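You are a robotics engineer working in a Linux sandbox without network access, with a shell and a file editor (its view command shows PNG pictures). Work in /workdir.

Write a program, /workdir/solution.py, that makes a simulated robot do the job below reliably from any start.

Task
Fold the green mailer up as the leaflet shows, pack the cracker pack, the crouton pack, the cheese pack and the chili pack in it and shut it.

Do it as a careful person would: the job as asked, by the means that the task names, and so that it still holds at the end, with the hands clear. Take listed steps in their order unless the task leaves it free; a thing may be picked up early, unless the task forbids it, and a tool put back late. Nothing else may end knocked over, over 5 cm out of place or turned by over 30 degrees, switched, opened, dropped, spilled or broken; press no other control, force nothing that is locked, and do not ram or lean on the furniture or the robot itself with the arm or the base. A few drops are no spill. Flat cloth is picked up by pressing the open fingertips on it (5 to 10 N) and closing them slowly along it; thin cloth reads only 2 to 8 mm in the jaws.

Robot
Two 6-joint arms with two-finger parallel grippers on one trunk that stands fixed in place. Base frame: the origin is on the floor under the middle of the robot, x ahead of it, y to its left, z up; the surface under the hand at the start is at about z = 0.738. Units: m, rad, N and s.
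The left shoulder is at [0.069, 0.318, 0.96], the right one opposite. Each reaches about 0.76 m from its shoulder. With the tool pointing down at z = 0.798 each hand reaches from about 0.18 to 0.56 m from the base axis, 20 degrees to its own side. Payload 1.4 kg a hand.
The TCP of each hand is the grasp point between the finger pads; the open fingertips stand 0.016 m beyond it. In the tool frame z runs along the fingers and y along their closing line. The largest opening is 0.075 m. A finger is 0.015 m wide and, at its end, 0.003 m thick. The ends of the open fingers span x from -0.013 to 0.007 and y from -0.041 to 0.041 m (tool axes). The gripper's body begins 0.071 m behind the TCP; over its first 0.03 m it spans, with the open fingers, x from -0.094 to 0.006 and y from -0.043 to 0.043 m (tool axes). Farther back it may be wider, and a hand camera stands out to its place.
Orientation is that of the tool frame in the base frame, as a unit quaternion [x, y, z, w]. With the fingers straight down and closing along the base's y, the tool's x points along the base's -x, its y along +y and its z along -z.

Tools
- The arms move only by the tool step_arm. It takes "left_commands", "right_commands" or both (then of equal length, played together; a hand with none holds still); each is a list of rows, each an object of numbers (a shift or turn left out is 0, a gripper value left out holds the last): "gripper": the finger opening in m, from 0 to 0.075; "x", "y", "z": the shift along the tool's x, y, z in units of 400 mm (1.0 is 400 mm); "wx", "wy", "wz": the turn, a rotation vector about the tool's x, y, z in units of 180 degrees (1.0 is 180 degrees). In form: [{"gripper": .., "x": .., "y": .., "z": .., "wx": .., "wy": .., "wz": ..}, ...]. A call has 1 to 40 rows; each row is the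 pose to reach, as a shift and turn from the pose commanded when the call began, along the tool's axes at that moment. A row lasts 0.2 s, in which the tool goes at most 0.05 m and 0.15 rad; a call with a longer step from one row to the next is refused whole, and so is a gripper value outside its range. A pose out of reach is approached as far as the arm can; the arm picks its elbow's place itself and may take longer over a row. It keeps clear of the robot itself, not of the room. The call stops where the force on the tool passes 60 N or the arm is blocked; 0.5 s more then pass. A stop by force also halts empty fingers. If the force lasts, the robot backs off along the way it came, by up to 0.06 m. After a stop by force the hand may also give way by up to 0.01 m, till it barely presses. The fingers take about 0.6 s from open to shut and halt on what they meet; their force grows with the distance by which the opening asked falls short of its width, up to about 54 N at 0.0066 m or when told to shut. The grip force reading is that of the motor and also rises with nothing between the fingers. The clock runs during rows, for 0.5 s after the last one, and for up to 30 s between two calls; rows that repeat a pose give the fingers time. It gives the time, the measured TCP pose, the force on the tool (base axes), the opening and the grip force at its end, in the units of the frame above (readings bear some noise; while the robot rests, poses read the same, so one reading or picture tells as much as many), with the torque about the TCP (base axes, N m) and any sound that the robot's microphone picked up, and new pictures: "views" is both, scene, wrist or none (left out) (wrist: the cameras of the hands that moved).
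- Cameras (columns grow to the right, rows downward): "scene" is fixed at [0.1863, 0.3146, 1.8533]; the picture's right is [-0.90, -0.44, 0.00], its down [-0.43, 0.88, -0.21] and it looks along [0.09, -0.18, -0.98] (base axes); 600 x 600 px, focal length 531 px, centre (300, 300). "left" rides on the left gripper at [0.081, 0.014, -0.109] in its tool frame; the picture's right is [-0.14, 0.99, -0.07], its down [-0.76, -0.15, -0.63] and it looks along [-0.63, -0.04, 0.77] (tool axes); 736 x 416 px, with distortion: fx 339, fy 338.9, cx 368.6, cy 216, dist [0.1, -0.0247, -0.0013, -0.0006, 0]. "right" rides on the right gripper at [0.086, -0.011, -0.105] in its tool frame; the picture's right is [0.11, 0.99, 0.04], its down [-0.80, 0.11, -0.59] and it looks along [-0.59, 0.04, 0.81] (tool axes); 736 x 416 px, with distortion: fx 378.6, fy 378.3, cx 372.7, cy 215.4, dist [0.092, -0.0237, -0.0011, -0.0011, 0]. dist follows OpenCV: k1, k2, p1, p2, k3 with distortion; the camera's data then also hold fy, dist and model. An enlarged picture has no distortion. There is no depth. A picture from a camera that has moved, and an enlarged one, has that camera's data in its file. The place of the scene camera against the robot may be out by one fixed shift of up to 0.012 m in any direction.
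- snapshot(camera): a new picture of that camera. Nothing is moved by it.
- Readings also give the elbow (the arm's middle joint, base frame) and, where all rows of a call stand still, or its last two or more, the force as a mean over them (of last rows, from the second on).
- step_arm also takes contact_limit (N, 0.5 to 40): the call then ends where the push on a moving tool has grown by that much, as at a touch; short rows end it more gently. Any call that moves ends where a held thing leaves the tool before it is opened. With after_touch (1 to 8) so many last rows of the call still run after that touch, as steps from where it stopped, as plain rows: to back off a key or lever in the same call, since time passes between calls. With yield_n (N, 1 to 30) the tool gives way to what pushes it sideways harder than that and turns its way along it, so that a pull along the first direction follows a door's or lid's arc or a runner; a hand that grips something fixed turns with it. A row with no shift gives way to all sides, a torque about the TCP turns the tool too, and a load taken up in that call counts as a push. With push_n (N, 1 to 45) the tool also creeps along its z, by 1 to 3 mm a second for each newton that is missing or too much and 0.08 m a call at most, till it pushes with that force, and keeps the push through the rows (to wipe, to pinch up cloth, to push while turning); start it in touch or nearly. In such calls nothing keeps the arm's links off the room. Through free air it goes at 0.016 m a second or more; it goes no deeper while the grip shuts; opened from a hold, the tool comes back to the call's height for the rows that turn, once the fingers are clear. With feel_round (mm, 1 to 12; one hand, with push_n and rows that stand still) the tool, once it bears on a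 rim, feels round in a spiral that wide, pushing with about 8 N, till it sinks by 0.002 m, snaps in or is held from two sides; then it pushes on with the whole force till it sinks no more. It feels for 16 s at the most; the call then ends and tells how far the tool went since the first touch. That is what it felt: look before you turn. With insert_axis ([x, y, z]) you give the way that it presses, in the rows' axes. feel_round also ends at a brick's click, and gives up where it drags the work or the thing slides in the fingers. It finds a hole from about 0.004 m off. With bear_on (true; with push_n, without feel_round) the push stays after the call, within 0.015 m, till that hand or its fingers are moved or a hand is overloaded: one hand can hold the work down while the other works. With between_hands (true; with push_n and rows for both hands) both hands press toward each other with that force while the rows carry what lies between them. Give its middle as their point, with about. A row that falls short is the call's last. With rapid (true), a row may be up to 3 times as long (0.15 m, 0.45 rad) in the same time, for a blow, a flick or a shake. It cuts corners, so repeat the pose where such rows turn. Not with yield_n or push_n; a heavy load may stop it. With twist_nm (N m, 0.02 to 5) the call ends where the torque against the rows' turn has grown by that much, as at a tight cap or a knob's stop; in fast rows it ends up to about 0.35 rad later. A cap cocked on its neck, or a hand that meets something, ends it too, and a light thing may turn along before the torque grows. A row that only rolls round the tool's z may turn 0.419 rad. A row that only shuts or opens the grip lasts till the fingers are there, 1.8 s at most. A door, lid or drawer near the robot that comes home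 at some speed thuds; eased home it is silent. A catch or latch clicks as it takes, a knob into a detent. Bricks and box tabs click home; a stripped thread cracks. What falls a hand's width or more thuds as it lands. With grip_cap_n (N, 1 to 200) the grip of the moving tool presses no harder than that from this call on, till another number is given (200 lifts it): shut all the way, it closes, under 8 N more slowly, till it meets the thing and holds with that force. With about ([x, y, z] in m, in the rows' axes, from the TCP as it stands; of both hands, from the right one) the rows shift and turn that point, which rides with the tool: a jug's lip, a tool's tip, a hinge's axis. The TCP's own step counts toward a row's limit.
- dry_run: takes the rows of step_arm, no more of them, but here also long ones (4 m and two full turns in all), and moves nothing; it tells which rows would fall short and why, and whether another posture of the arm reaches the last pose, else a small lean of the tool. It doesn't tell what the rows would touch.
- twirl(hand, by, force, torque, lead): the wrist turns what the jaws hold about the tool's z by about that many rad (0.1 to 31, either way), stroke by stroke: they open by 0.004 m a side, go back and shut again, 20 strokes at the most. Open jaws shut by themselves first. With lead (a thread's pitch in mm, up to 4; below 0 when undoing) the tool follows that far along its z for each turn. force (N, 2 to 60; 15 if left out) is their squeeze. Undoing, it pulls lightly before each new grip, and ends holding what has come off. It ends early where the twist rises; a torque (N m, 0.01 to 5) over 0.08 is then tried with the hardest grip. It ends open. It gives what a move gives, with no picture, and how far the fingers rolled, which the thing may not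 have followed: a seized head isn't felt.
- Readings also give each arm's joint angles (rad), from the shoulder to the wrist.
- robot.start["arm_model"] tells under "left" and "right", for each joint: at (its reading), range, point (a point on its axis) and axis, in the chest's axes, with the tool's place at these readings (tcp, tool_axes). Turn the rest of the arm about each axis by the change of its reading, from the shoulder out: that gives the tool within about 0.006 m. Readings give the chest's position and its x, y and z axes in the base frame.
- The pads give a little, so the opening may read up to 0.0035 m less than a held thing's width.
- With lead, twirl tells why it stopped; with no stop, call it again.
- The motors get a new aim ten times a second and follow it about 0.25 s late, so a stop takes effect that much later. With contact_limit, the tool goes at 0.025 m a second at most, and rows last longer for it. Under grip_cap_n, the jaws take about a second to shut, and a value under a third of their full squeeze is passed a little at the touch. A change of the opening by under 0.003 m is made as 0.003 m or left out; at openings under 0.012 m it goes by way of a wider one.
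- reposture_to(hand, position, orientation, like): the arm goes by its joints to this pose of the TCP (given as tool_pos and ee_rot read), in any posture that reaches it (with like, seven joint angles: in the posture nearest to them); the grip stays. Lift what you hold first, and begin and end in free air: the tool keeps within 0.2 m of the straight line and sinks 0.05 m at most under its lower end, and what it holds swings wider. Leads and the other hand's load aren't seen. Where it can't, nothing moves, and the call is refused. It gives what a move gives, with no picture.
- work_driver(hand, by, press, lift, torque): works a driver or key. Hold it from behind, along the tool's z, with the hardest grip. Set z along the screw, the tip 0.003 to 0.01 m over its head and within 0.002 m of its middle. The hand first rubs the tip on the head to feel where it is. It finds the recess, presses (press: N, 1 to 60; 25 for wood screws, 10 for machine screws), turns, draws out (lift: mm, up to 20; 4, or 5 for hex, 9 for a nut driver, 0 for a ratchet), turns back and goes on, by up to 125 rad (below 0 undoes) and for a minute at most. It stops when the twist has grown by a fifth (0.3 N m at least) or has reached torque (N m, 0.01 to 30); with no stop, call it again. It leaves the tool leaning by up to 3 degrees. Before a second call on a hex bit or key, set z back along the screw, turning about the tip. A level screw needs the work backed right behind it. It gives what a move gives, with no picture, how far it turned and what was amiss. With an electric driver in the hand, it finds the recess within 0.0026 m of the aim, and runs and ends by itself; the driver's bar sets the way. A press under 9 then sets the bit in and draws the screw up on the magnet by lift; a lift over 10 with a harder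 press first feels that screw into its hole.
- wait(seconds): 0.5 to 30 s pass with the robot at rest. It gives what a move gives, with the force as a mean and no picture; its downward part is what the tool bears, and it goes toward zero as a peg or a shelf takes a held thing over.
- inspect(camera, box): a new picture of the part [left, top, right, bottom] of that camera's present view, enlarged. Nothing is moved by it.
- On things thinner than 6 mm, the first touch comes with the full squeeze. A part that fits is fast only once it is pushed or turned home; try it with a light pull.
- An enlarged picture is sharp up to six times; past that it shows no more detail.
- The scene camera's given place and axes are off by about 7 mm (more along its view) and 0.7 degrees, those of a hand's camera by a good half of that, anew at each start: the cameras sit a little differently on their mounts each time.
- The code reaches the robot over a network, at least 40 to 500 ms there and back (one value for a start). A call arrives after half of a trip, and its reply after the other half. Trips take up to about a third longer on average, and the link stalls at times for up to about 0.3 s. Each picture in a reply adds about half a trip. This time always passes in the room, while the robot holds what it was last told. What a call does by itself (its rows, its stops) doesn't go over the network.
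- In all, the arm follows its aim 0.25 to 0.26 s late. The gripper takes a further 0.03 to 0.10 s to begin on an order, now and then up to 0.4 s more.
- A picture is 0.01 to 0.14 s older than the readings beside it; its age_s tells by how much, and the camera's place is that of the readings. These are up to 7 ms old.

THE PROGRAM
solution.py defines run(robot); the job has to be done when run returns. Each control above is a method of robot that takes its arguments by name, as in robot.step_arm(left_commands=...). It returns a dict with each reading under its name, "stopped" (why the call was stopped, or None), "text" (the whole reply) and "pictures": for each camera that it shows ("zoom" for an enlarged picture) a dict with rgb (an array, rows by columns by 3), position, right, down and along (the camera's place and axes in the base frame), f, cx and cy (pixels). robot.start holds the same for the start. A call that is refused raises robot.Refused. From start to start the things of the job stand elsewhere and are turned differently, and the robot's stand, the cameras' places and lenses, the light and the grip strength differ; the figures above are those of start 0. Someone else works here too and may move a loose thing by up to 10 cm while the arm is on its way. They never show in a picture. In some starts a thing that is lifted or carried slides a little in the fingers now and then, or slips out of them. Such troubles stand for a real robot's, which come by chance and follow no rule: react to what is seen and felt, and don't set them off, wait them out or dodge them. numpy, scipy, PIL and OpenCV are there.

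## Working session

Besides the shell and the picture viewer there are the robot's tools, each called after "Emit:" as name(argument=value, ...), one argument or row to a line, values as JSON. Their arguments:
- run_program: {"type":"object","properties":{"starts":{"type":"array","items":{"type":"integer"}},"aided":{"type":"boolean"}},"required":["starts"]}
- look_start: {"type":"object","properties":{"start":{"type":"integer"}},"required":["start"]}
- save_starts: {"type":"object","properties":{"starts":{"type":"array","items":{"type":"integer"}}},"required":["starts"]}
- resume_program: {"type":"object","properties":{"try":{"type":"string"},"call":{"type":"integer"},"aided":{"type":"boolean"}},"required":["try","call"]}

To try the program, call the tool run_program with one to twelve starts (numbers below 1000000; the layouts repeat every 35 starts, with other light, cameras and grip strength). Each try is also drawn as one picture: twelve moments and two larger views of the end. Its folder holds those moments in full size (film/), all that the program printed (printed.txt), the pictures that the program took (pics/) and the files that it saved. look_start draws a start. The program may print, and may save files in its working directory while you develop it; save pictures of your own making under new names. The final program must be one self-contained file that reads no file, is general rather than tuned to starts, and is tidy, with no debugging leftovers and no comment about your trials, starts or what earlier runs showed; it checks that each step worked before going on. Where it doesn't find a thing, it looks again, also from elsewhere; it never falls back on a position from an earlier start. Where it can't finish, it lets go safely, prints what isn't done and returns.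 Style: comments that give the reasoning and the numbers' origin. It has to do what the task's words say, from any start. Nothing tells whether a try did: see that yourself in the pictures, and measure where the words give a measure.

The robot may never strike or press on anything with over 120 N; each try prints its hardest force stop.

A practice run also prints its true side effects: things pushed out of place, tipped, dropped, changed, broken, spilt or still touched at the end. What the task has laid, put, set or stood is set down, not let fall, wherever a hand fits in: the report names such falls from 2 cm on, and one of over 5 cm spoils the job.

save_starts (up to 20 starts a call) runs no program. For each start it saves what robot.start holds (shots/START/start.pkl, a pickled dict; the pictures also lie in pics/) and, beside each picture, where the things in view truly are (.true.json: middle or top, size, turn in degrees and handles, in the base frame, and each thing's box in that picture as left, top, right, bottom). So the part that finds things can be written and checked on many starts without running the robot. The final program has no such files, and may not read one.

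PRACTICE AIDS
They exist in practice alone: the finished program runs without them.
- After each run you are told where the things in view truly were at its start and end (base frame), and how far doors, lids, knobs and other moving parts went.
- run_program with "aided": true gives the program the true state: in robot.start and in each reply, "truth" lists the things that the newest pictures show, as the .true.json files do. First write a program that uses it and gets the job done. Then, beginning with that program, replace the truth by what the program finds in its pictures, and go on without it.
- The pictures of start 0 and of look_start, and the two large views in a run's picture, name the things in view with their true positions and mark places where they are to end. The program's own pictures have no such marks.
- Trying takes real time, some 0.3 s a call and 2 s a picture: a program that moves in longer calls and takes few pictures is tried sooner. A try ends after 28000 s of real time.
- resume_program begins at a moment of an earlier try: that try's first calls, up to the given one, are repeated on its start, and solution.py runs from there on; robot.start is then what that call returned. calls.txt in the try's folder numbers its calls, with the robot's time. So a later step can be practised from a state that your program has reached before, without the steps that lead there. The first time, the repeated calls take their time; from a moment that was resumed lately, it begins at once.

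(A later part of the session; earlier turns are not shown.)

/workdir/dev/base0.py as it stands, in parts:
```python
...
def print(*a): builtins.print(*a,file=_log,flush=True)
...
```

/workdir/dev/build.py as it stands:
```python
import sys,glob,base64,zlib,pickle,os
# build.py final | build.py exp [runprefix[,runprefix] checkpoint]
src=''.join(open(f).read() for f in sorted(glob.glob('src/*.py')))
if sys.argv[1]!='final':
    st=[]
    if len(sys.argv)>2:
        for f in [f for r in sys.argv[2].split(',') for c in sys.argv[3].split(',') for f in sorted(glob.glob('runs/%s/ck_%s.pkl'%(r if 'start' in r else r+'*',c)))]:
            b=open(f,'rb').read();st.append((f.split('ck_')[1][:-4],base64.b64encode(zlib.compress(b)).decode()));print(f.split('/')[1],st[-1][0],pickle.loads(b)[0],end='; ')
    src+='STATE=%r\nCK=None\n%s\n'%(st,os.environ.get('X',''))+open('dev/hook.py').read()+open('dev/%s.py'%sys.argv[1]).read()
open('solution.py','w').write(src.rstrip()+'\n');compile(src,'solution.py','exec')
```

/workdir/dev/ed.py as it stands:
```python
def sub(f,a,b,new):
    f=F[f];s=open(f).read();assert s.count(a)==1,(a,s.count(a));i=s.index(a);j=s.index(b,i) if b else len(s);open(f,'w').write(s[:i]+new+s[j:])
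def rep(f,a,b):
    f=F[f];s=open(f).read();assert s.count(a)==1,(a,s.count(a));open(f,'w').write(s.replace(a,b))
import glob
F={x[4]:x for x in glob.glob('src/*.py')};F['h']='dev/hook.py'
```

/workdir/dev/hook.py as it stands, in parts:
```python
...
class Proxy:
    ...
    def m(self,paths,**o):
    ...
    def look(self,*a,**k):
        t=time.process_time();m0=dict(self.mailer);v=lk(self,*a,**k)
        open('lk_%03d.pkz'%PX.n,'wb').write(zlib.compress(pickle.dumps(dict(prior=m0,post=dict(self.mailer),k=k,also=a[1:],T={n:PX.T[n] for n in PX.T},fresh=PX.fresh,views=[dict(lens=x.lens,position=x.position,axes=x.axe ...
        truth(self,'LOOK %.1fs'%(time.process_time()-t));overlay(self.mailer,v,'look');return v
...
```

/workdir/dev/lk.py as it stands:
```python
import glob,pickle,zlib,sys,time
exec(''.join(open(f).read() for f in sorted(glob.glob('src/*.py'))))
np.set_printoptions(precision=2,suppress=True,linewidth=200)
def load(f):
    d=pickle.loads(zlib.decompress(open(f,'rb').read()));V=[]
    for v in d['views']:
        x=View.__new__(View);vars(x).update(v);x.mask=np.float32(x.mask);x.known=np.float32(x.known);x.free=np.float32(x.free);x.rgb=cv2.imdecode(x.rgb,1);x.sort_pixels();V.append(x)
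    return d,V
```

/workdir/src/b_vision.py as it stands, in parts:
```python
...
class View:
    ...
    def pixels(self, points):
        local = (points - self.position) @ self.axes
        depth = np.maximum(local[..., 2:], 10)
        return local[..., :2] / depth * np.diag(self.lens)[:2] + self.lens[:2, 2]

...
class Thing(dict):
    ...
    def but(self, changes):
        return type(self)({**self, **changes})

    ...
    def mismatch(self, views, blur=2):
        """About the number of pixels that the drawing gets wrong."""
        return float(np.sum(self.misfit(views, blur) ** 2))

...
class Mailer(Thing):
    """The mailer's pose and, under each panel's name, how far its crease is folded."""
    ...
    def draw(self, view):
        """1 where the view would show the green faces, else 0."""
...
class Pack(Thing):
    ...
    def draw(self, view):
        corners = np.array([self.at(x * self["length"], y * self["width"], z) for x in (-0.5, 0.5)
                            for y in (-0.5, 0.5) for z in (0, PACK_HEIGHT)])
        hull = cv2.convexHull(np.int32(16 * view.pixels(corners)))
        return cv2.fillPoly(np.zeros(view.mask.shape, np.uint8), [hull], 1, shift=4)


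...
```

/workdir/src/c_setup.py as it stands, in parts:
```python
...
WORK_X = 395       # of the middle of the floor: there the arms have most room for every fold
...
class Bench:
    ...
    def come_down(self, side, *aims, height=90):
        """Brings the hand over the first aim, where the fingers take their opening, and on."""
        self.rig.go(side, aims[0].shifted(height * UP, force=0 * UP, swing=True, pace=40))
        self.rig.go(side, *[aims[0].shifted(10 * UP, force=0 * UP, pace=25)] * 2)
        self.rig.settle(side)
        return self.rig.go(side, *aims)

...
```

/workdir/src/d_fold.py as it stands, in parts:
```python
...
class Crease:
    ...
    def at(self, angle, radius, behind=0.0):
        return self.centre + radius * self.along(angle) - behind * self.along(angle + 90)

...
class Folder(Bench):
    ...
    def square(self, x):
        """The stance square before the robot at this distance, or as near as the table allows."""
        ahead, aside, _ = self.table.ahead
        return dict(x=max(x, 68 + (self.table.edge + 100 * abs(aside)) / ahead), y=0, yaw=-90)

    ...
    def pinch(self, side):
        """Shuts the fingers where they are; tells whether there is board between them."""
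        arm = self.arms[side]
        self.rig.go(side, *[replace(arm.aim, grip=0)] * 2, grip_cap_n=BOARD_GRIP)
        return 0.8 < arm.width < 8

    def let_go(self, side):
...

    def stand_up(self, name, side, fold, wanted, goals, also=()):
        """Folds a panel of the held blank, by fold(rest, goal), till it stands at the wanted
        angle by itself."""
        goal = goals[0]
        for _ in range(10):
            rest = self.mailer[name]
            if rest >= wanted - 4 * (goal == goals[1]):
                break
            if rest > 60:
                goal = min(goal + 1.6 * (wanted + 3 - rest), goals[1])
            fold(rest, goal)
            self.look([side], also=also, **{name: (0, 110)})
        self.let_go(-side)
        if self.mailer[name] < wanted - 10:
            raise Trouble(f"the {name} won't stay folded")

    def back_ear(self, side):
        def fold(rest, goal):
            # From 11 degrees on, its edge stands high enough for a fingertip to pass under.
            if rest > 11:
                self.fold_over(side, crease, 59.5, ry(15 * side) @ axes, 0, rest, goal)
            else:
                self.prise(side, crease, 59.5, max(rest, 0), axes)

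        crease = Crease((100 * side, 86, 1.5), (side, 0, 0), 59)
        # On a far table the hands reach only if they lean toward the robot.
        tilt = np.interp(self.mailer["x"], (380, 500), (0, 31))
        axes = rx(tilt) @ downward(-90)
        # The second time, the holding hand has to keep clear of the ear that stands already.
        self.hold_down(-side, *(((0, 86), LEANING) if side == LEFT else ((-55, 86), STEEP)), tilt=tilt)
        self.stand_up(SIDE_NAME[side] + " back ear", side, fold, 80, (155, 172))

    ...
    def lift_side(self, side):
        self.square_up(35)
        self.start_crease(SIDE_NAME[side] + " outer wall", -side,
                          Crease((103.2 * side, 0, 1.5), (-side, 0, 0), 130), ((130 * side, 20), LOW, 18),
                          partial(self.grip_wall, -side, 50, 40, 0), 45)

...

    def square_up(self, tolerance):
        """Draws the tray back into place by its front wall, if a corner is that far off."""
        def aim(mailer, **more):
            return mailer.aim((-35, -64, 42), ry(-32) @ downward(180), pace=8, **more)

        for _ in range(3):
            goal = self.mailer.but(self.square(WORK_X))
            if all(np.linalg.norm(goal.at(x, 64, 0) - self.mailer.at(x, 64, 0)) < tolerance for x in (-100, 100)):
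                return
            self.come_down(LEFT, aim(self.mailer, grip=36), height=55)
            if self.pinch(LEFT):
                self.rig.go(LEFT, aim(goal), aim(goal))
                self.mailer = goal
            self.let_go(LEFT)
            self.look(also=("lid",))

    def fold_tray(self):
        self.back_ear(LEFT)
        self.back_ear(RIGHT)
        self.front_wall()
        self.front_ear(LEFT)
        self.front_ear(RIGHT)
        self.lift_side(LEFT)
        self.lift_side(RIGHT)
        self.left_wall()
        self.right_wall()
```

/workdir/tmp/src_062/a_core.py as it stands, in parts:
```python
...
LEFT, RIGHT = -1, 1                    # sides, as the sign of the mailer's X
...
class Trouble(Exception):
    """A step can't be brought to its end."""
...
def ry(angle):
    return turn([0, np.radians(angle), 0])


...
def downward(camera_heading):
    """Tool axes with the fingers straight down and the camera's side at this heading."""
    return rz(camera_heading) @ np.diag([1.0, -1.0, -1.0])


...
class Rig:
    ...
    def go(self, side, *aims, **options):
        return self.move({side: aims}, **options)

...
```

View /workdir/tmp/z.png

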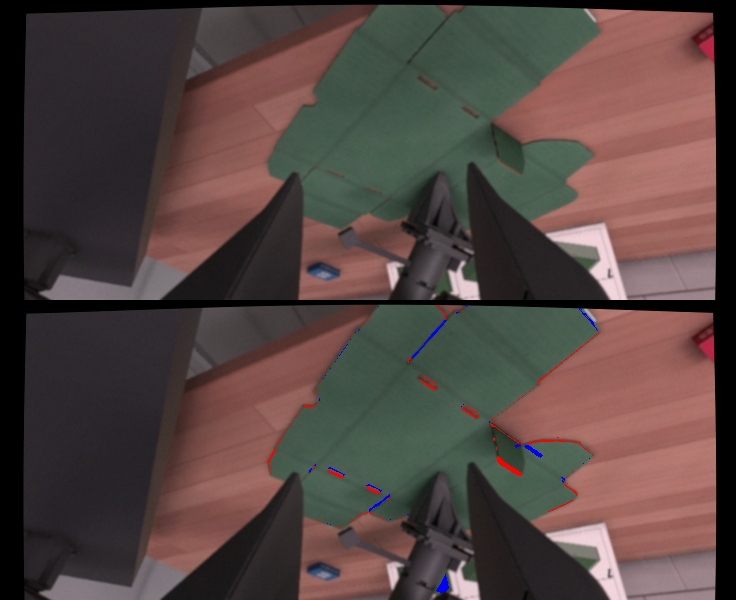

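```bash
cd /workdir && sed -n '1,/^def find_blank/p' src/b_vision.py; cat tmp/ev.py
```

```text
# ---------------------------------------------------------------- seeing the mailer

class View:
    """A picture without distortion, with its camera and its pixels sorted by colour."""

    def __init__(self, picture, arm=None):
        self.lens = np.array([[picture["f"], 0, picture["cx"] - 0.5],
                              [0, picture.get("fy", picture["f"]), picture["cy"] - 0.5],
                              [0, 0, 1]])
        self.rgb = np.ascontiguousarray(picture["rgb"], np.uint8)
        if picture.get("dist") is not None:
            self.rgb = cv2.undistort(self.rgb, self.lens, np.array(picture["dist"], float))
        self.arm = arm
        self.given = (arm and arm.read, 1000 * np.array(picture["position"]),
                      np.array([picture["right"], picture["down"], picture["along"]]).T)
        self.place_camera()
        self.free = np.float32(self.rgb.any(-1))        # what the hand itself doesn't hide
        for part in hand_shape(arm.width, 4)[:3] if arm else ():
            tip, axes = arm.place()
            cv2.fillPoly(self.free, [cv2.convexHull(np.int32(self.pixels(tip + part @ axes.T)))], 0)
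        self.sort_pixels()

    def sort_pixels(self):
        """Sets the masks of the board, the table, the packs, and of what tells of the board."""
        # Of their summed channels, the board has about 0.12 more green than red, and the table
        # and the board's cut edges at least 0.14 more red than blue.
        red, green, blue = cv2.split(cv2.GaussianBlur(self.rgb.astype(np.float32), (0, 0), 0.7))
        total = red + green + blue + 20
        warmth = (red - blue) / total
        greenness = (green - red) / total * ((warmth < 0.17) & (green > blue))
        board = np.median(np.append(greenness[greenness > 0.065], 0.12))
        self.mask = np.float32(np.clip((greenness / board - 0.25) / 0.3, 0, 1))
        known = np.uint8((self.mask > 0.5) | (warmth > 0.07))
        known = cv2.erode(cv2.dilate(known, np.ones((5, 5))), np.ones((7, 7))) * self.free
        # In log colour ratios, the wood, grey things and their blends lie within 0.05 of one
        # line, and the packs' yellow, orange, red and blue 0.15 to 1 away from it.
        logs = np.log(cv2.GaussianBlur(self.rgb.astype(np.float32), (0, 0), 1) + 10)
        ratios = logs[..., :2] - logs[..., 1:]
        wood = np.median(np.vstack([ratios[(known > 0) & (self.mask < 0.1)], [0.25, 0.25]]), 0)
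        share = np.clip(ratios @ wood / (wood @ wood), 0, 1.15)
        vivid = np.linalg.norm(ratios - share[..., None] * wood, axis=-1) > 0.125
        self.wood = np.float32(share > 0.6) * self.free
        self.vivid = np.float32(vivid & (self.mask < 0.3)) * self.free
        # What is neither board nor table (the robot, a pack) may hide either, and tells nothing.
        packs = cv2.dilate(cv2.erode(self.vivid, np.ones((7, 7))), np.ones((13, 13)))
        self.known = known * (1 - packs)

    def place_camera(self):
        self.position, self.axes = self.arm.camera(*self.given) if self.arm else self.given[1:]

    def pixels(self, points):
        local = (points - self.position) @ self.axes
        depth = np.maximum(local[..., 2:], 10)
        return local[..., :2] / depth * np.diag(self.lens)[:2] + self.lens[:2, 2]

    def spot(self, pixel, height):
        """The point at this height that a pixel shows."""
        ray = self.axes @ np.linalg.solve(self.lens, (*pixel, 1))
        return self.position + ray * (height - self.position[2]) / min(ray[2], -1e-3)

    def sample(self, image, points):
        """The image's values at a grid of points; 0 outside the picture."""
        return cv2.remap(image, self.pixels(points).astype(np.float32), None, cv2.INTER_LINEAR)


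def blank_panels():
    """The die-cut as measured in pictures of the flat blank: for each panel its parent, the
    way it extends from its crease, the crease's distance that way, and its outline. X runs
    along the mailer to its right and Y toward the lid, from the middle of its floor."""
    def both(*half):
        return list(half) + [(-x, y) for x, y in reversed(half)]

    panels = {
        "floor": (None, None, None, both((103.2, -64), (103.2, 64))),
        "front wall": ("floor", (0, -1), 64, both(
            (100, -64), (100, -126.4), (11, -126.4), (9.5, -121), (4, -116))),
        "back wall": ("floor", (0, 1), 64, both((100, 64), (100, 127.1))),
        "lid": ("back wall", (0, 1), 127.1, both((92.2, 127.1), (92.2, 251.7))),
        "tuck flap": ("lid", (0, 1), 251.7, both(
            (87.7, 251.7), (87.7, 290), (82, 302.5), (69, 309.6))),
    }
    ear = [(100, 66.3), (155, 66.3), (159.5, 71.7), (159.5, 109), (134, 123), (100, 125.3)]
    for side, word in SIDE_NAME.items():
        for name, parent, crease, outline in (
                ("front ear", "front wall", 100, [(x, -y) for x, y in ear]),
                ("back ear", "back wall", 100, ear),
                ("outer wall", "floor", 103.2,
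                 [(103.2, -65.3), (166.3, -65.3), (166.3, 65.3), (103.2, 65.3)]),
                ("wall top", word + " outer wall", 166.3,
                 [(166.3, -63), (173.1, -61), (173.1, 61), (166.3, 63)]),
                ("inner wall", word + " wall top", 173.1,
                 [(173.1, -61), (233.8, -58), (233.8, 58), (173.1, 61)]),
                ("lid wing", "lid", 92.2,
                 [(92.2, 130), (102, 131.8), (109.3, 135.5), (120, 144), (130, 156), (146, 182),
                  (146, 226.5), (92.2, 246)])):
            panels[word + " " + name] = (parent, (side, 0), crease,
                                         [(side * x, y) for x, y in outline])
    return panels


BOARD = 3.0
PANELS = blank_panels()
OUTLINES = [np.array([(x, y, 0) for x, y in panel[3]], float) for panel in PANELS.values()]
CORNERS = np.concatenate(OUTLINES)
PANEL_NUMBERS = np.arange(len(PANELS))[:, None]
PANEL_MAP = np.full((701, 701), -1, np.int32)    # the panel at each mm of the flat blank
for _index, _outline in enumerate(OUTLINES):
    cv2.fillPoly(PANEL_MAP, [np.int32(16 * (_outline[:, :2] + 350))], _index, shift=4)


def panel_at(points):
    cells = np.clip(points[..., :2] + 350.5, 0, 700).astype(int)
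    return PANEL_MAP[cells[..., 1], cells[..., 0]]


def cut_edges():
    """The cut edges in short pieces, and the slots: their panels, corners and outward directions."""
    names, pieces = list(PANELS), []
    for index, outline in enumerate(OUTLINES):
        sense = np.sign(cv2.contourArea(np.float32(outline[:, :2]), oriented=True))
        for a, b in zip(outline, np.roll(outline, -1, 0)):
            length = np.linalg.norm(b - a)
            out = sense * np.cross(b - a, UP) / length
            marks = np.linspace(a, b, int(length / 10) + 2)
            for c, d in zip(marks, marks[1:]):
                other = panel_at((c + d) / 2 + 2 * out)
                if other < 0 or not (PANELS[names[other]][0] == names[index]
                                     or PANELS[names[index]][0] == names[other]):
                    half = UP * BOARD / 2
                    pieces.append((index, [c - half, d - half, d + half, c + half], out))
    slot = np.array([(94.9, 21, 1.5), (98.5, 21, 1.5), (98.5, 46.3, 1.5), (94.9, 46.3, 1.5)])
    pieces += [(0, slot * (x, y, 1), UP) for x in (-1, 1) for y in (-1, 1)]
    return [np.array(column) for column in zip(*pieces)]


EDGE_PANEL, EDGE_CORNERS, EDGE_OUT = cut_edges()
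STANCE = ("x", "y", "yaw")
POSE = ("x", "y", "z", "roll", "pitch", "yaw")


class Thing(dict):
    """The values that describe a thing (z is the table's height), found by drawing it as a
    view would show it and comparing that with the view's mask."""

    def __missing__(self, name):
        return 0.0

    def but(self, changes):
        return type(self)({**self, **changes})

    @property
    def axes(self):
        return rx(self["roll"]) @ ry(self["pitch"]) @ rz(self["yaw"])

    def at(self, *point):
        """A point of the thing's frame (Z from the table) in the base frame."""
        return np.array([self["x"], self["y"], self["z"]]) + self.axes @ point

    def local(self, point):
        return (point - self.at(0, 0, 0)) @ self.axes

    def aim(self, point, axes, force=(0, 0, 0), **more):
        """An aim given in the thing's frame."""
        return Aim(self.at(*point), self.axes @ axes, self.axes @ force, **more)

    def misfit(self, views, blur):
        """The difference between drawing and pictures, smoothed over blur pixels."""
        parts = []
        for view in views:
            gap = (self.draw(view) - view.mask) * view.known
            gap = cv2.resize(gap, None, fx=1 / blur, fy=1 / blur, interpolation=cv2.INTER_AREA)
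            parts.append(blur * cv2.GaussianBlur(gap, (0, 0), 1).ravel())
        return np.concatenate(parts)

    def mismatch(self, views, blur=2):
        """About the number of pixels that the drawing gets wrong."""
        return float(np.sum(self.misfit(views, blur) ** 2))

    def scanned(self, views, choices, blur=3):
        """This thing with that one of the choices of changes that the views bear out best."""
        return min(map(self.but, choices), key=lambda thing: thing.mismatch(views, blur))

    def fitted(self, views, names, blurs=(8, 4, 2)):
        """This thing with the named values fitted to the views, from coarse to fine."""
        # Each unit moves the outline by about a millimetre.
        units = np.array([0.3 if name in POSE[3:] else 1.0 for name in names])
        best = self

        def moved(by):
            return best.but({name: best[name] + d for name, d in zip(names, by * units)})

        for blur in blurs:
            gap = best.misfit(views, blur)
            for _ in range(8):
                slopes = np.array([moved(d).misfit(views, blur) - moved(-d).misfit(views, blur)
                                   for d in np.eye(len(names)) * blur / 4]) / (blur / 2)
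                # The damping leaves alone what the views don't show.
                step = -np.linalg.solve(slopes @ slopes.T + np.eye(len(names)) / blur, slopes @ gap)
                trials = [(thing.misfit(views, blur), thing)
                          for thing in (moved(step * gain) for gain in (0.5, 1, 2))]
                trial_gap, trial = min(trials, key=lambda pair: pair[0] @ pair[0])
                if trial_gap @ trial_gap >= gap @ gap:
                    break
                gap, best = trial_gap, trial
                if np.abs(step).max() < blur / 10:
                    break
        return best


class Mailer(Thing):
    """The mailer's pose and, under each panel's name, how far its crease is folded."""

    def frames(self):
        """The turns and the shifts that take the flat blank's points to each panel."""
        frames = {"floor": (self.axes, self.at(0, 0, BOARD / 2))}
        for name, (parent, way, crease, _) in list(PANELS.items())[1:]:
            axes, shift = frames[parent]
            pivot = crease * np.array([*way, 0])
            folded = axes @ turn(np.radians(self[name]) * np.array([way[1], -way[0], 0]))
            frames[name] = (folded, shift + (axes - folded) @ pivot)
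        return [np.array(column) for column in zip(*frames.values())]

    def crossed(self, starts, ends):
        """For each panel and each of these lines, whether the line passes through the panel."""
        axes, shifts = self.frames()
        starts, ends = ((points - shifts[:, None]) @ axes for points in (starts, ends))
        share = starts[..., 2] / (starts[..., 2] - ends[..., 2] + 1e-9)
        hits = panel_at(starts + share[..., None] * (ends - starts))
        return (hits == PANEL_NUMBERS) & (share > 0) & (share < 1)

    def draw(self, view):
        """1 where the view would show the green faces, else 0."""
        axes, shifts = self.frames()
        image = np.zeros(view.mask.shape, np.uint8)
        for outline, frame, shift in zip(OUTLINES, axes, shifts):
            for face in (-BOARD / 2, BOARD / 2):
                corners = view.pixels((outline + face * UP) @ frame.T + shift)
                cv2.fillPoly(image, [np.int32(16 * corners)], 1, shift=4)
        # Cut edges are tan. One shows if it faces the camera and no other panel lies between.
        quads = EDGE_CORNERS @ axes[EDGE_PANEL].transpose(0, 2, 1) + shifts[EDGE_PANEL, None]
        eyes = np.einsum("pi,pij->pj", view.position - shifts, axes)
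        facing = np.sum((eyes[EDGE_PANEL] - EDGE_CORNERS.mean(1)) * EDGE_OUT, 1) > 0
        quads, others = quads[facing], EDGE_PANEL[facing] != PANEL_NUMBERS
        hidden = (self.crossed(quads.mean(1), view.position) & others).any(0)
        if not hidden.all():
            cv2.fillPoly(image, np.int32(16 * view.pixels(quads[~hidden])), 0, shift=4)
        return image

    def doubt(self, views):
        """The share of its drawing that the views don't show as board; all, if they hide it."""
        drawn = [self.draw(view) * view.known for view in views]
        green = sum(np.sum(part * view.mask) for part, view in zip(drawn, views))
        return 1 - green / max(sum(map(np.sum, drawn)), 4000)

    def in_way_of(self, aim):
        """Whether the hand would come within 3 mm of a raised panel at this aim."""
        for part in hand_shape(aim.grip, 3):
            corners = aim.tip + part @ aim.axes.T
            corners[:, 2] = np.maximum(corners[:, 2], self["z"] + 2 * BOARD)
            if self.crossed(*corners[np.triu_indices(len(part), 1), :]).any():
                return True
        return False

    def shadow(self, grid):
        """1 in the cells of a map of the table that the mailer covers, else 0."""
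        image = np.zeros(grid.shape[:2], np.uint8)
        for outline, axes, shift in zip(OUTLINES, *self.frames()):
            cells = (outline @ axes.T + shift - grid[0, 0])[:, :2] / CELL
            cv2.fillPoly(image, [np.int32(16 * cells)], 1, shift=4)
        return image


CELL = 5.0                             # of the maps of the table seen from above


def table_grid(height):
    x, y = np.meshgrid(np.arange(-150, 1100, CELL), np.arange(-750, 950, CELL))
    return np.dstack([x, y, np.full_like(x, height)])


def find_blank(view, height):
import sys
exec(open('dev/lk.py').read())
class J(Folder):
    def __init__(s): pass
def ev(files,show=True):
    E=[]
    for f in files:
        d,V=load(f);j=J();j.mailer=Mailer(d['prior'])
        k=dict(d['k']);also=k.pop('also',None) or (d.get('also') or [()])[0]
        j.measure(V,tuple(also),**k);m=j.mailer;T=d['T']
        names=[n.replace('_',' ') for n in k]+list(also);o=''
        if 'green mailer' in d['fresh']: t=T['green mailer'];o+='d(%.1f %.1f %.1f) '%(t['centre'][0]*1000-m['x'],t['centre'][1]*1000-m['y'],wrap(t['yaw']-m['yaw']))
        for n in names:
            t=T.get('green mailer '+n)
            if t:
                fr='green mailer '+n in d['fresh'];o+='%s=%.0f%s/%.0f(%.0f) '%(''.join(w[0] for w in n.split()),t['now'],'' if fr else '?',m[n],d['post'].get(n,0))
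                if fr: E.append(abs(t['now']-m[n]))
        if show: print(f[5:-4].replace('_start','/').replace('lk_',''),len(V),o,'dbt %.2f'%m.doubt(V))
    print('n',len(E),'mean %.2f'%np.mean(E),'p90 %.1f'%np.percentile(E,90),'max %.1f'%np.max(E))
if __name__=='__main__': ev(sorted(sum([glob.glob('runs/%s*/lk_*.pkz'%a) for a in sys.argv[1:]],[])))
```

```bash
cd /workdir && cat > tmp/sc.py <<'EOF'
exec(open('dev/lk.py').read())
import sys
for f in ('runs/066_start5/lk_242.pkz','runs/066_start5/lk_251.pkz'):
    d,V=load(f);m=Mailer(d['post'])
    for blur in (4,2,1):
        print(blur,[int(m.but({'left back ear':a}).mismatch(V,blur)) for a in range(54,111,4)])
v=V[0];x=v.rgb[110:190,470:550,::-1];k=np.uint8(np.dstack([v.mask,v.mask,v.known])*255)[110:190,470:550]
d=np.uint8(np.dstack([m.but({'left back ear':102}).draw(v)]*3)*255)[110:190,470:550]
cv2.imwrite('tmp/z.png',cv2.resize(np.hstack([x,k,d]),None,fx=4,fy=4,interpolation=0))
EOF
python3 tmp/sc.py
```

```text
4 [253, 195, 166, 171, 184, 202, 211, 208, 201, 180, 181, 179, 187, 196, 194]
2 [497, 411, 351, 363, 413, 448, 462, 468, 466, 397, 381, 406, 411, 414, 409]
1 [817, 722, 637, 661, 759, 797, 812, 820, 840, 741, 688, 769, 751, 739, 731]
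4 [224, 163, 138, 147, 166, 182, 190, 199, 198, 208, 204, 184, 171, 167, 168]
2 [435, 349, 297, 323, 385, 407, 411, 420, 415, 430, 422, 388, 359, 352, 356]
1 [726, 632, 556, 614, 719, 736, 739, 749, 741, 761, 751, 708, 659, 647, 651]
```

View /workdir/tmp/z.png

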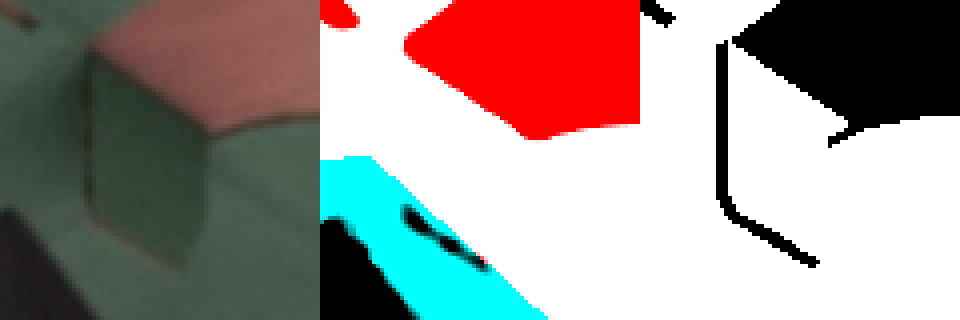

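```bash
cd /workdir && cat dev/lk.py; cat > tmp/sc.py <<'EOF'
exec(open('dev/lk.py').read())
ims=[]
fs=['runs/066_start5/lk_251.pkz']+[sorted(glob.glob('runs/066_start%d/lk_*'%s))[2] for s in (1,3,10,12,17)]
for f in fs:
    d,V=load(f);m=Mailer(d['post']);v=V[0]
    red, green, blue = cv2.split(cv2.GaussianBlur(v.rgb.astype(np.float32), (0, 0), 0.7))
    g=(green-red)/(red+green+blue+20);b=np.median(g[g>.065]);g/=b
    inner=cv2.erode(m.draw(v)*np.uint8(v.known),np.ones((9,9)))>0
    print(f,'board %.3f'%b,np.percentile(g[inner],(1,5,50,95)).round(2))
    u=v.pixels(m.at(-100,95,30)).astype(int);s=np.s_[u[1]-40:u[1]+40,u[0]-40:u[0]+40]
    r=g-2*np.maximum(cv2.medianBlur(np.uint8(np.clip(g,0,2)*127),9)/127-g,0)
    ims.append(np.vstack([v.rgb[s][...,::-1]]+[np.uint8(np.dstack([np.clip(x[s],0,1)*255]*3)) for x in(g/1.3,v.mask,(r-.25)/.3)]))
cv2.imwrite('tmp/z.png',cv2.resize(np.hstack(ims),None,fx=2,fy=2,interpolation=0))
EOF
python3 tmp/sc.py; ls runs/*/lk_* | wc -l
```

```text
import glob,pickle,zlib,sys,time
exec(''.join(open(f).read() for f in sorted(glob.glob('src/*.py'))))
np.set_printoptions(precision=2,suppress=True,linewidth=200)
def load(f):
    d=pickle.loads(zlib.decompress(open(f,'rb').read()));V=[]
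    for v in d['views']:
        x=View.__new__(View);vars(x).update(v);x.mask=np.float32(x.mask);x.known=np.float32(x.known);x.free=np.float32(x.free);x.rgb=cv2.imdecode(x.rgb,1);x.sort_pixels();V.append(x)
    return d,V
runs/066_start5/lk_251.pkz board 0.079 [0.86 0.91 1.   1.14]
runs/066_start1/lk_174.pkz board 0.110 [0.85 0.9  1.01 1.11]
runs/066_start3/lk_176.pkz board 0.109 [0.87 0.91 1.01 1.1 ]
runs/066_start10/lk_190.pkz board 0.105 [0.86 0.91 1.01 1.1 ]
runs/066_start12/lk_185.pkz board 0.109 [0.86 0.91 1.01 1.12]
runs/066_start17/lk_249.pkz board 0.148 [0.88 0.93 1.02 1.12]
412
```

View /workdir/tmp/z.png

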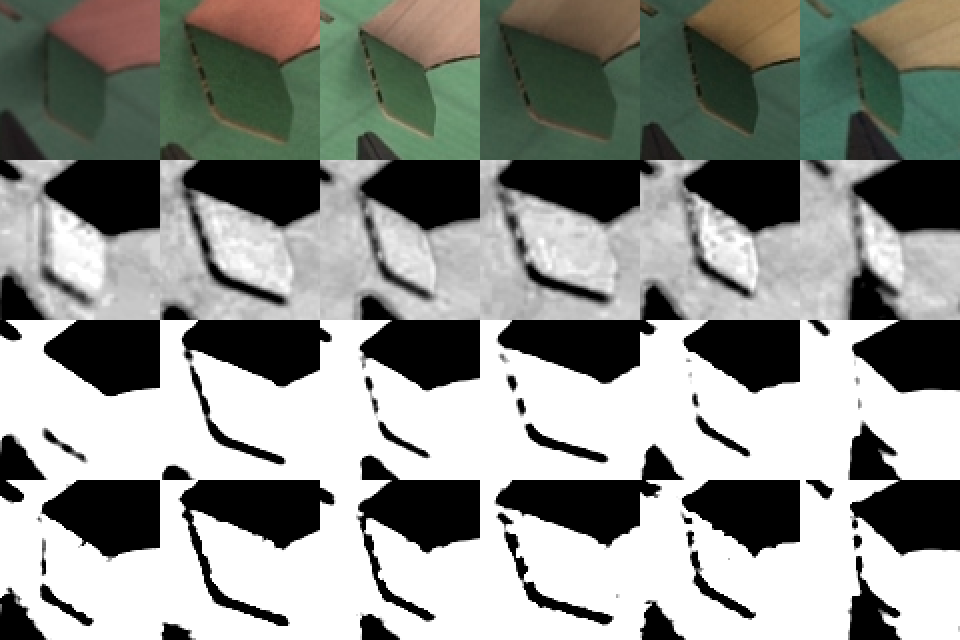

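```bash
cd /workdir && (python3 tmp/ev.py 06 > tmp/ev_old.txt &) ; sleep 3; python3 - <<'EOF'
exec(open('dev/ed.py').read())
rep('b','''        board = np.median(np.append(greenness[greenness > 0.065], 0.12))
        self.mask = np.float32(np.clip((greenness / board - 0.25) / 0.3, 0, 1))
''','''        greenness = np.clip(greenness / np.median(np.append(greenness[greenness > 0.065], 0.12)), 0, 2)
        # In a soft picture a cut edge is only a faint line on the green, so such lines are deepened.
        around = cv2.medianBlur(np.uint8(greenness * 127), 9) / 127
        greenness -= 2.5 * np.maximum(around - greenness, 0) * (around > 0.85)
        self.mask = np.float32(np.clip((greenness - 0.25) / 0.3, 0, 1))
''')
EOF
python3 tmp/ev.py 06 > tmp/ev_new.txt; sleep 10; tail -n1 tmp/ev_old.txt tmp/ev_new.txt; python3 - <<'EOF'
import re
for a,b in zip(open('tmp/ev_old.txt'),open('tmp/ev_new.txt')):
    f=lambda s:[(n,int(t),int(m)) for n,t,m in re.findall(r'(\w+)=(-?\d+)/(-?\d+)\(',s)]
    o=[(n,t,m,m2) for (n,t,m),(_,_,m2) in zip(f(a),f(b)) if max(abs(t-m),abs(t-m2))>5 and n not in('lwt','liw','low','rwt','riw','row')]
    if o: print(a.split()[0],o,b.split()[-1])
EOF
```

```text
==> tmp/ev_old.txt <==
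n 522 mean 6.63 p90 15.6 max 174.7

==> tmp/ev_new.txt <==
n 522 mean 6.94 p90 17.6 max 183.0
061/0/594 [('l', -1, -9, -8)] 0.07
061/0/791 [('l', 43, 33, 36)] 0.14
061/3/195 [('fw', 0, 6, 3)] 0.01
061/3/213 [('fw', 0, 9, 9)] 0.01
061/3/232 [('fw', 0, 8, 5)] 0.01
061/8/186 [('fw', 0, 6, 6)] 0.01
061/8/194 [('fw', 1, 8, 6)] 0.01
061/8/203 [('fw', 1, 9, 9)] 0.01
061/8/213 [('fw', 1, 8, 9)] 0.02
061/8/231 [('fw', 0, 5, 6)] 0.01
062/19/216 [('rfe', 90, 84, 84)] 0.02
062/3/275 [('lbe', 93, 97, 60)] 0.03
062/5/289 [('lbe', 92, 66, 66)] 0.06
062/8/255 [('rfe', 91, 84, 87)] 0.05
062/8/288 [('lbe', 90, 108, 108)] 0.02
062/8/624 [('tf', 0, -6, -7)] 0.06
062/8/645 [('tf', 1, -6, -7)] 0.06
062/8/669 [('l', 21, 41, 41), ('tf', 39, -40, -35)] 0.09
066/1/455 [('bw', 86, 93, 93)] 0.11
066/10/295 [('rfe', 91, 85, 87)] 0.05
066/10/443 [('bw', 87, 78, 77)] 0.04
066/10/510 [('bw', 88, 77, 78)] 0.04
066/10/570 [('bw', 89, 79, 78)] 0.04
066/12/283 [('lfe', 92, 87, 82)] 0.04
066/17/249 [('lbe', 93, 60, 60)] 0.01
066/5/242 [('lbe', 92, 62, 64)] 0.02
066/5/251 [('lbe', 102, 63, 63)] 0.02
066/5/261 [('lbe', 104, 63, 63)] 0.02
066/5/271 [('lbe', 104, 64, 63)] 0.02
066/5/282 [('lbe', 104, 63, 63)] 0.02
066/5/292 [('lbe', 104, 63, 63)] 0.02
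066/5/301 [('lbe', 104, 63, 62)] 0.02
066/5/311 [('lbe', 104, 63, 63)] 0.02
066/5/323 [('lbe', 104, 62, 63)] 0.02
```

```bash
cd /workdir && cat > tmp/sc.py <<'EOF'
exec(open('dev/lk.py').read())
ims=[]
for f in ('066_start5/lk_251','066_start17/lk_249','062_start3/lk_275','062_start8/lk_288','066_start1/lk_174'):
    d,V=load('runs/'+f+'.pkz');m=Mailer(d['post']);v=V[0];t=d['T']['green mailer left back ear']['now']
    for blur in (4,2):
        print(blur,[int(m.but({'left back ear':a}).mismatch(V,blur)) for a in range(54,111,4)])
    u=v.pixels(m.at(-100,95,30)).astype(int);s=np.s_[u[1]-40:u[1]+40,u[0]-33:u[0]+33]
    dr=m.but({'left back ear':t}).draw(v)
    ims.append(np.vstack([v.rgb[s][...,::-1],np.uint8(np.dstack([dr,(dr+v.mask)/2,v.mask])[s]*(155+100*v.known[s][...,None]))]))
cv2.imwrite('tmp/z.png',cv2.resize(np.hstack(ims),None,fx=3,fy=3,interpolation=0))
EOF
python3 tmp/sc.py
```

```text
4 [229, 168, 141, 149, 168, 184, 192, 199, 197, 202, 196, 174, 161, 159, 162]
2 [443, 357, 304, 328, 389, 413, 418, 427, 420, 430, 415, 368, 338, 339, 349]
4 [1145, 1119, 1119, 1119, 1123, 1113, 1116, 1118, 1121, 1118, 1120, 1120, 1121, 1121, 1119]
2 [1552, 1500, 1495, 1501, 1521, 1504, 1509, 1509, 1512, 1501, 1506, 1505, 1504, 1506, 1503]
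4 [2761, 2738, 2731, 2734, 2747, 2752, 2762, 2763, 2737, 2728, 2730, 2730, 2727, 2730, 2729]
2 [3310, 3265, 3244, 3266, 3309, 3316, 3331, 3329, 3274, 3250, 3247, 3247, 3251, 3255, 3257]
4 [3213, 3149, 3118, 3114, 3119, 3124, 3115, 3116, 3114, 3103, 3104, 3105, 3104, 3108, 3105]
2 [3927, 3839, 3782, 3766, 3779, 3811, 3798, 3805, 3789, 3758, 3760, 3761, 3761, 3768, 3761]
4 [1381, 1303, 1321, 1338, 1353, 1360, 1354, 1330, 1291, 1263, 1266, 1289, 1300, 1305, 1307]
2 [1784, 1654, 1683, 1759, 1775, 1781, 1780, 1755, 1688, 1587, 1602, 1661, 1673, 1677, 1675]
```

View /workdir/tmp/z.png

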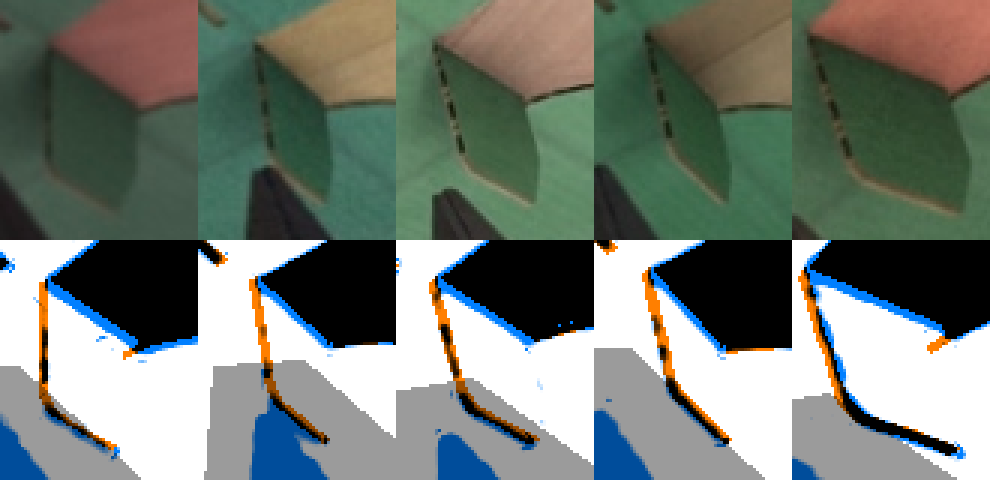

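```bash
cd /workdir && python3 - <<'EOF'
import re,numpy as np,collections
for f in('old','new'):
    D=collections.defaultdict(list)
    for n,t,m in re.findall(r'(\w+)=(-?\d+)/(-?\d+)\(',open('tmp/ev_%s.txt'%f).read()): D[n].append(min(abs(int(t)-int(m)),10))
    print(f,{n:round(float(np.mean(v)),1) for n,v in D.items()})
exec(open('dev/ed.py').read())
sub('d','    def stand_up(','    def back_ear','''    def stand_up(self, name, side, fold, wanted, goals, also=(), target=None):
        """Folds a panel of the held blank, by fold(rest, goal), till it stands at the wanted
        angle by itself. If the farthest goal leaves it short, the next steps draw it upright."""
        goal = goals[0]
        for _ in range(10):
            rest = self.mailer[name]
            if rest >= (wanted if goal < goals[1] else 58):
                self.let_go(-side)
                return
            if rest > 58:
                goal = min(goal + 1.6 * (wanted + 3 - rest), goals[1])
            fold(rest, goal)
            self.look([side], target, also, **{name: (0, 110)})
        raise Trouble(f"the {name} won't stay folded")

''')
rep('d','''side, fold, 80, (155, 172))''','''side, fold, 80, (155, 168),
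                      target=self.mailer.at(*crease.at(100, 60)))''')
# square_up: with the lid flat on the table, only draw nearer
sub('d','    def square_up(','    def fold_tray','''    def square_up(self, tolerance, x=WORK_X, also=("lid",)):
        """Draws the mailer back into place by its front wall, if a corner is that far off."""
        def aim(mailer, **more):
            return mailer.aim((-35, -64, 42), ry(-32) @ downward(180), pace=8, **more)

        for _ in range(3):
            goal = self.mailer.but(self.square(x))
            if all(np.linalg.norm(goal.at(end, 64, 0) - self.mailer.at(end, 64, 0)) < tolerance
                   for end in (-100, 100)):
                return
            self.come_down(LEFT, aim(self.mailer, grip=36), height=55)
            if self.pinch(LEFT):
                self.rig.go(LEFT, aim(goal), aim(goal))
                self.mailer = goal
            self.let_go(LEFT)
            self.look(also=also)

''')
rep('d','''        self.square_up(35)
''','''        self.square_up(35, min(self.mailer["x"], WORK_X), ())    # never toward the leaflet
''')
EOF
X='LAST="tray"' python3 dev/build.py full 066 lsR
```

```text
old {'l': 3.9, 'tf': 5.4, 'fw': 1.7, 'lfe': 2.9, 'rfe': 3.1, 'lbe': 4.0, 'rbe': 0.8, 'low': 4.6, 'row': 4.2, 'lwt': 7.5, 'liw': 6.9, 'rwt': 7.5, 'riw': 6.2, 'bw': 2.5}
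new {'l': 3.7, 'tf': 6.2, 'fw': 1.6, 'lfe': 3.4, 'rfe': 2.6, 'lbe': 4.4, 'rbe': 0.7, 'low': 4.8, 'row': 4.4, 'lwt': 8.4, 'liw': 7.1, 'rwt': 7.7, 'riw': 5.8, 'bw': 2.7}
066_start1 lsR 353; 066_start10 lsR 396; 066_start12 lsR 363; 066_start17 lsR 439; 066_start3 lsR 360; 
```

```bash
cd /workdir && python3 - <<'EOF'
exec(open('dev/ed.py').read())
sub('b','        greenness = np.clip(greenness / np.median','        known = np.uint8(','''        board = np.median(np.append(greenness[greenness > 0.065], 0.12))
        self.mask = np.float32(np.clip((greenness / board - 0.25) / 0.3, 0, 1))
''')
EOF
X='LAST="packed"' python3 dev/build.py full 066 lsR
```

```text
066_start1 lsR 353; 066_start10 lsR 396; 066_start12 lsR 363; 066_start17 lsR 439; 066_start3 lsR 360; 
```

Emit:
resume_program(
  try="066_start1",
  call=353,
  aided=true,
)

```text
start 1: the program ran to its end; ended at 1029 s after 189 calls; force stops 0; side effects: none; picture: runs/067_start1/film.png
truly, at the start (base frame, m): green mailer middle [0.351, 0.107, 0.749], turned -67.0 degrees; cracker pack middle [0.536, -0.257, 0.756], turned 66.0 degrees; green mailer inside top [0.355, 0.109, 0.751], turned -67.0 degrees; crouton pack middle [0.457, 0.395, 0.756], turned 153.0 degrees; cheese pack middle [0.299, 0.473, 0.756], turned -127.0 degrees; chili pack middle [0.622, 0.021, 0.756], turned 104.0 degrees; green mailer left inner wall middle [0.273, 0.296, 0.749], turned to 0.0 degrees (shut 90.0, open 0.0); green mailer left wall top middle [0.286, 0.264, 0.749], turned to 0.0 degrees (shut 90.0, open 0.0); green mailer left outer wall middle [0.299, 0.232, 0.749], turned to 0.0 degrees (shut 90.0, open 0.0); green mailer left back ear middle [0.389, 0.262, 0.749], turned to 0.0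 degrees (shut 90.0, open 0.0); green mailer left front ear middle [0.215, 0.19, 0.749], turned to -0.0 degrees (shut 90.0, open 0.0); green mailer left lid wing middle [0.483, 0.287, 0.749], turned to 0.0 degrees (shut 90.0, open 0.0); green mailer back wall middle [0.439, 0.144, 0.749], turned to -0.0 degrees (shut 90.0, open 0.0); green mailer front wall middle [0.263, 0.071, 0.749], turned to 0.0 degrees (shut 90.0, open 0.0); green mailer lid middle [0.526, 0.18, 0.749], turned to 0.0 degrees (shut 90.0, open 0.0); green mailer tuck flap middle [0.609, 0.214, 0.749], turned to -0.0 degrees (shut 90.0, open 0.0)
truly, at the end (base frame, m): green mailer middle [0.414, -0.012, 0.749], turned -93.0 degrees; cracker pack middle [0.443, -0.056, 0.759], turned 87.0 degrees; green mailer inside top [0.418, -0.012, 0.751], turned -93.0 degrees; crouton pack middle [0.45, 0.026, 0.759], turned 89.0 degrees; cheese pack middle [0.399, 0.023, 0.759], turned 87.0 degrees; chili pack middle [0.393, -0.049, 0.759], turned 86.0 degrees; green mailer left wall top middle [0.419, 0.088, 0.812], turned to 90.4 degrees (shut 90.0, open 0.0); green mailer left lid wing middle [0.482, 0.101, 0.876], turned to 6.6 degrees (shut 90.0, open 0.0); green mailer right wall top middle [0.409, -0.112, 0.812], turned to 90.8 degrees (shut 90.0, open 0.0); green mailer right lid wing middle [0.471, -0.13, 0.876], turned to 6.6 degrees (shut 90.0, open 0.0); green mailer left outer wall middle [0.419, 0.092, 0.781], turned to 89.6 degrees (shut 90.0, open 0.0); green mailer left inner wall middle [0.419, 0.085, 0.781], turned to 89.0 degrees (shut 90.0, open 0.0); green mailer right outer wall middle [0.409, -0.115, 0.781], turned to 89.6 degrees (shut 90.0, open 0.0); green mailer right inner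 wall middle [0.409, -0.108, 0.781], turned to 88.6 degrees (shut 90.0, open 0.0); green mailer tuck flap middle [0.48, -0.015, 0.965], turned to -0.0 degrees (shut 90.0, open 0.0); green mailer front wall middle [0.35, -0.008, 0.781], turned to 89.4 degrees (shut 90.0, open 0.0)
truly, parts that move: green mailer left inner wall turns from 90 (shut) to 0 (open) degrees: 0 at the start, 0 to 107.6 on the way, 89 at the end; green mailer left wall top turns from 90 (shut) to 0 (open) degrees: 0 at the start, 0 to 97.4 on the way, 90.4 at the end; green mailer left outer wall turns from 90 (shut) to 0 (open) degrees: 0 at the start, 0 to 90.4 on the way, 89.6 at the end; green mailer left back ear turns from 90 (shut) to 0 (open) degrees: 0 at the start, 0 to 157.3 on the way, 89.6 at the end; green mailer left front ear turns from 90 (shut) to 0 (open) degrees: -0 at the start, -2.5 to 162.4 on the way, 89.6 at the end; green mailer left lid wing turns from 90 (shut) to 0 (open) degrees: 0 at the start, 0 to 6.7 on the way, 6.6 at the end; green mailer back wall turns from 90 (shut) to 0 (open) degrees: -0 at the start, -0.6 to 89.4 on the way, 89.4 at the end; green mailer front wall turns from 90 (shut) to 0 (open) degrees: 0 at the start, 0 to 135.7 on the way, 89.4 at the end
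```

Emit:
resume_program(
  try="066_start3",
  call=360,
  aided=true,
)

```text
start 3: the program ran to its end; ended at 1067 s after 220 calls; force stops 0; side effects: none; picture: runs/068_start3/film.png
truly, at the start (base frame, m): green mailer middle [0.469, 0.107, 0.741], turned -72.0 degrees; cracker pack middle [0.674, 0.51, 0.749], turned 86.0 degrees; green mailer inside top [0.473, 0.108, 0.742], turned -72.0 degrees; crouton pack middle [0.458, 0.436, 0.749], turned -21.0 degrees; cheese pack middle [0.515, -0.216, 0.748], turned 59.0 degrees; chili pack middle [0.656, -0.097, 0.747], turned -171.0 degrees; green mailer left inner wall middle [0.407, 0.301, 0.741], turned to 0.0 degrees (shut 90.0, open 0.0); green mailer left wall top middle [0.417, 0.269, 0.741], turned to 0.0 degrees (shut 90.0, open 0.0); green mailer left outer wall middle [0.428, 0.235, 0.741], turned to 0.0 degrees (shut 90.0, open 0.0); green mailer left front ear middle [0.34, 0.201, 0.741], turned to -0.0 degrees (shut 90.0, open 0.0); green mailer left back ear middle [0.519, 0.258, 0.741], turned to 0.0 degrees (shut 90.0, open 0.0); green mailer front wall middle [0.378, 0.078, 0.741], turned to 0.0 degrees (shut 90.0, open 0.0); green mailer left lid wing middle [0.615, 0.275, 0.741], turned to 0.0 degrees (shut 90.0, open 0.0); green mailer back wall middle [0.56, 0.136, 0.741], turned to -0.0 degrees (shut 90.0, open 0.0); green mailer lid middle [0.649, 0.164, 0.741], turned to -0.0 degrees (shut 90.0, open 0.0); green mailer right front ear middle [0.418, -0.044, 0.741], turned to -0.0 degrees (shut 90.0, open 0.0)
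truly, at the end (base frame, m): green mailer middle [0.424, -0.004, 0.741], turned -91.0 degrees; cracker pack middle [0.456, 0.041, 0.752], turned -90.0 degrees; green mailer inside top [0.428, -0.004, 0.742], turned -91.0 degrees; crouton pack middle [0.455, -0.041, 0.752], turned -90.0 degrees; cheese pack middle [0.403, 0.032, 0.751], turned 93.0 degrees; chili pack middle [0.407, -0.04, 0.75], turned -91.0 degrees; green mailer right wall top middle [0.422, -0.104, 0.804], turned to 90.6 degrees (shut 90.0, open 0.0); green mailer left wall top middle [0.425, 0.097, 0.804], turned to 91.5 degrees (shut 90.0, open 0.0); green mailer right lid wing middle [0.485, -0.12, 0.868], turned to 7.3 degrees (shut 90.0, open 0.0); green mailer left lid wing middle [0.488, 0.111, 0.868], turned to 7.2 degrees (shut 90.0, open 0.0); green mailer left outer wall middle [0.425, 0.1, 0.773], turned to 89.6 degrees (shut 90.0, open 0.0); green mailer right outer wall middle [0.422, -0.107, 0.773], turned to 89.6 degrees (shut 90.0, open 0.0); green mailer right inner wall middle [0.422, -0.1, 0.773], turned to 88.8 degrees (shut 90.0, open 0.0); green mailer left inner wall middle [0.425, 0.093, 0.773], turned to 87.9 degrees (shut 90.0, open 0.0); green mailer tuck flap middle [0.49, -0.005, 0.957], turned to 0.0 degrees (shut 90.0, open 0.0); green mailer front wall middle [0.36, -0.003, 0.772], turned to 89.4 degrees (shut 90.0, open 0.0)
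truly, parts that move: green mailer left inner wall turns from 90 (shut) to 0 (open) degrees: 0 at the start, 0 to 108.8 on the way, 87.9 at the end; green mailer left wall top turns from 90 (shut) to 0 (open) degrees: 0 at the start, 0 to 99.1 on the way, 91.5 at the end; green mailer left outer wall turns from 90 (shut) to 0 (open) degrees: 0 at the start, 0 to 90.4 on the way, 89.6 at the end; green mailer left front ear turns from 90 (shut) to 0 (open) degrees: -0 at the start, -2 to 160.1 on the way, 89.6 at the end; green mailer left back ear turns from 90 (shut) to 0 (open) degrees: 0 at the start, 0 to 160.2 on the way, 89.6 at the end; green mailer front wall turns from 90 (shut) to 0 (open) degrees: 0 at the start, 0 to 135.4 on the way, 89.4 at the end; green mailer left lid wing turns from 90 (shut) to 0 (open) degrees: 0 at the start, 0 to 7.3 on the way, 7.2 at the end; green mailer back wall turns from 90 (shut) to 0 (open) degrees: -0 at the start, -0.1 to 89.2 on the way, 89.2 at the end
```

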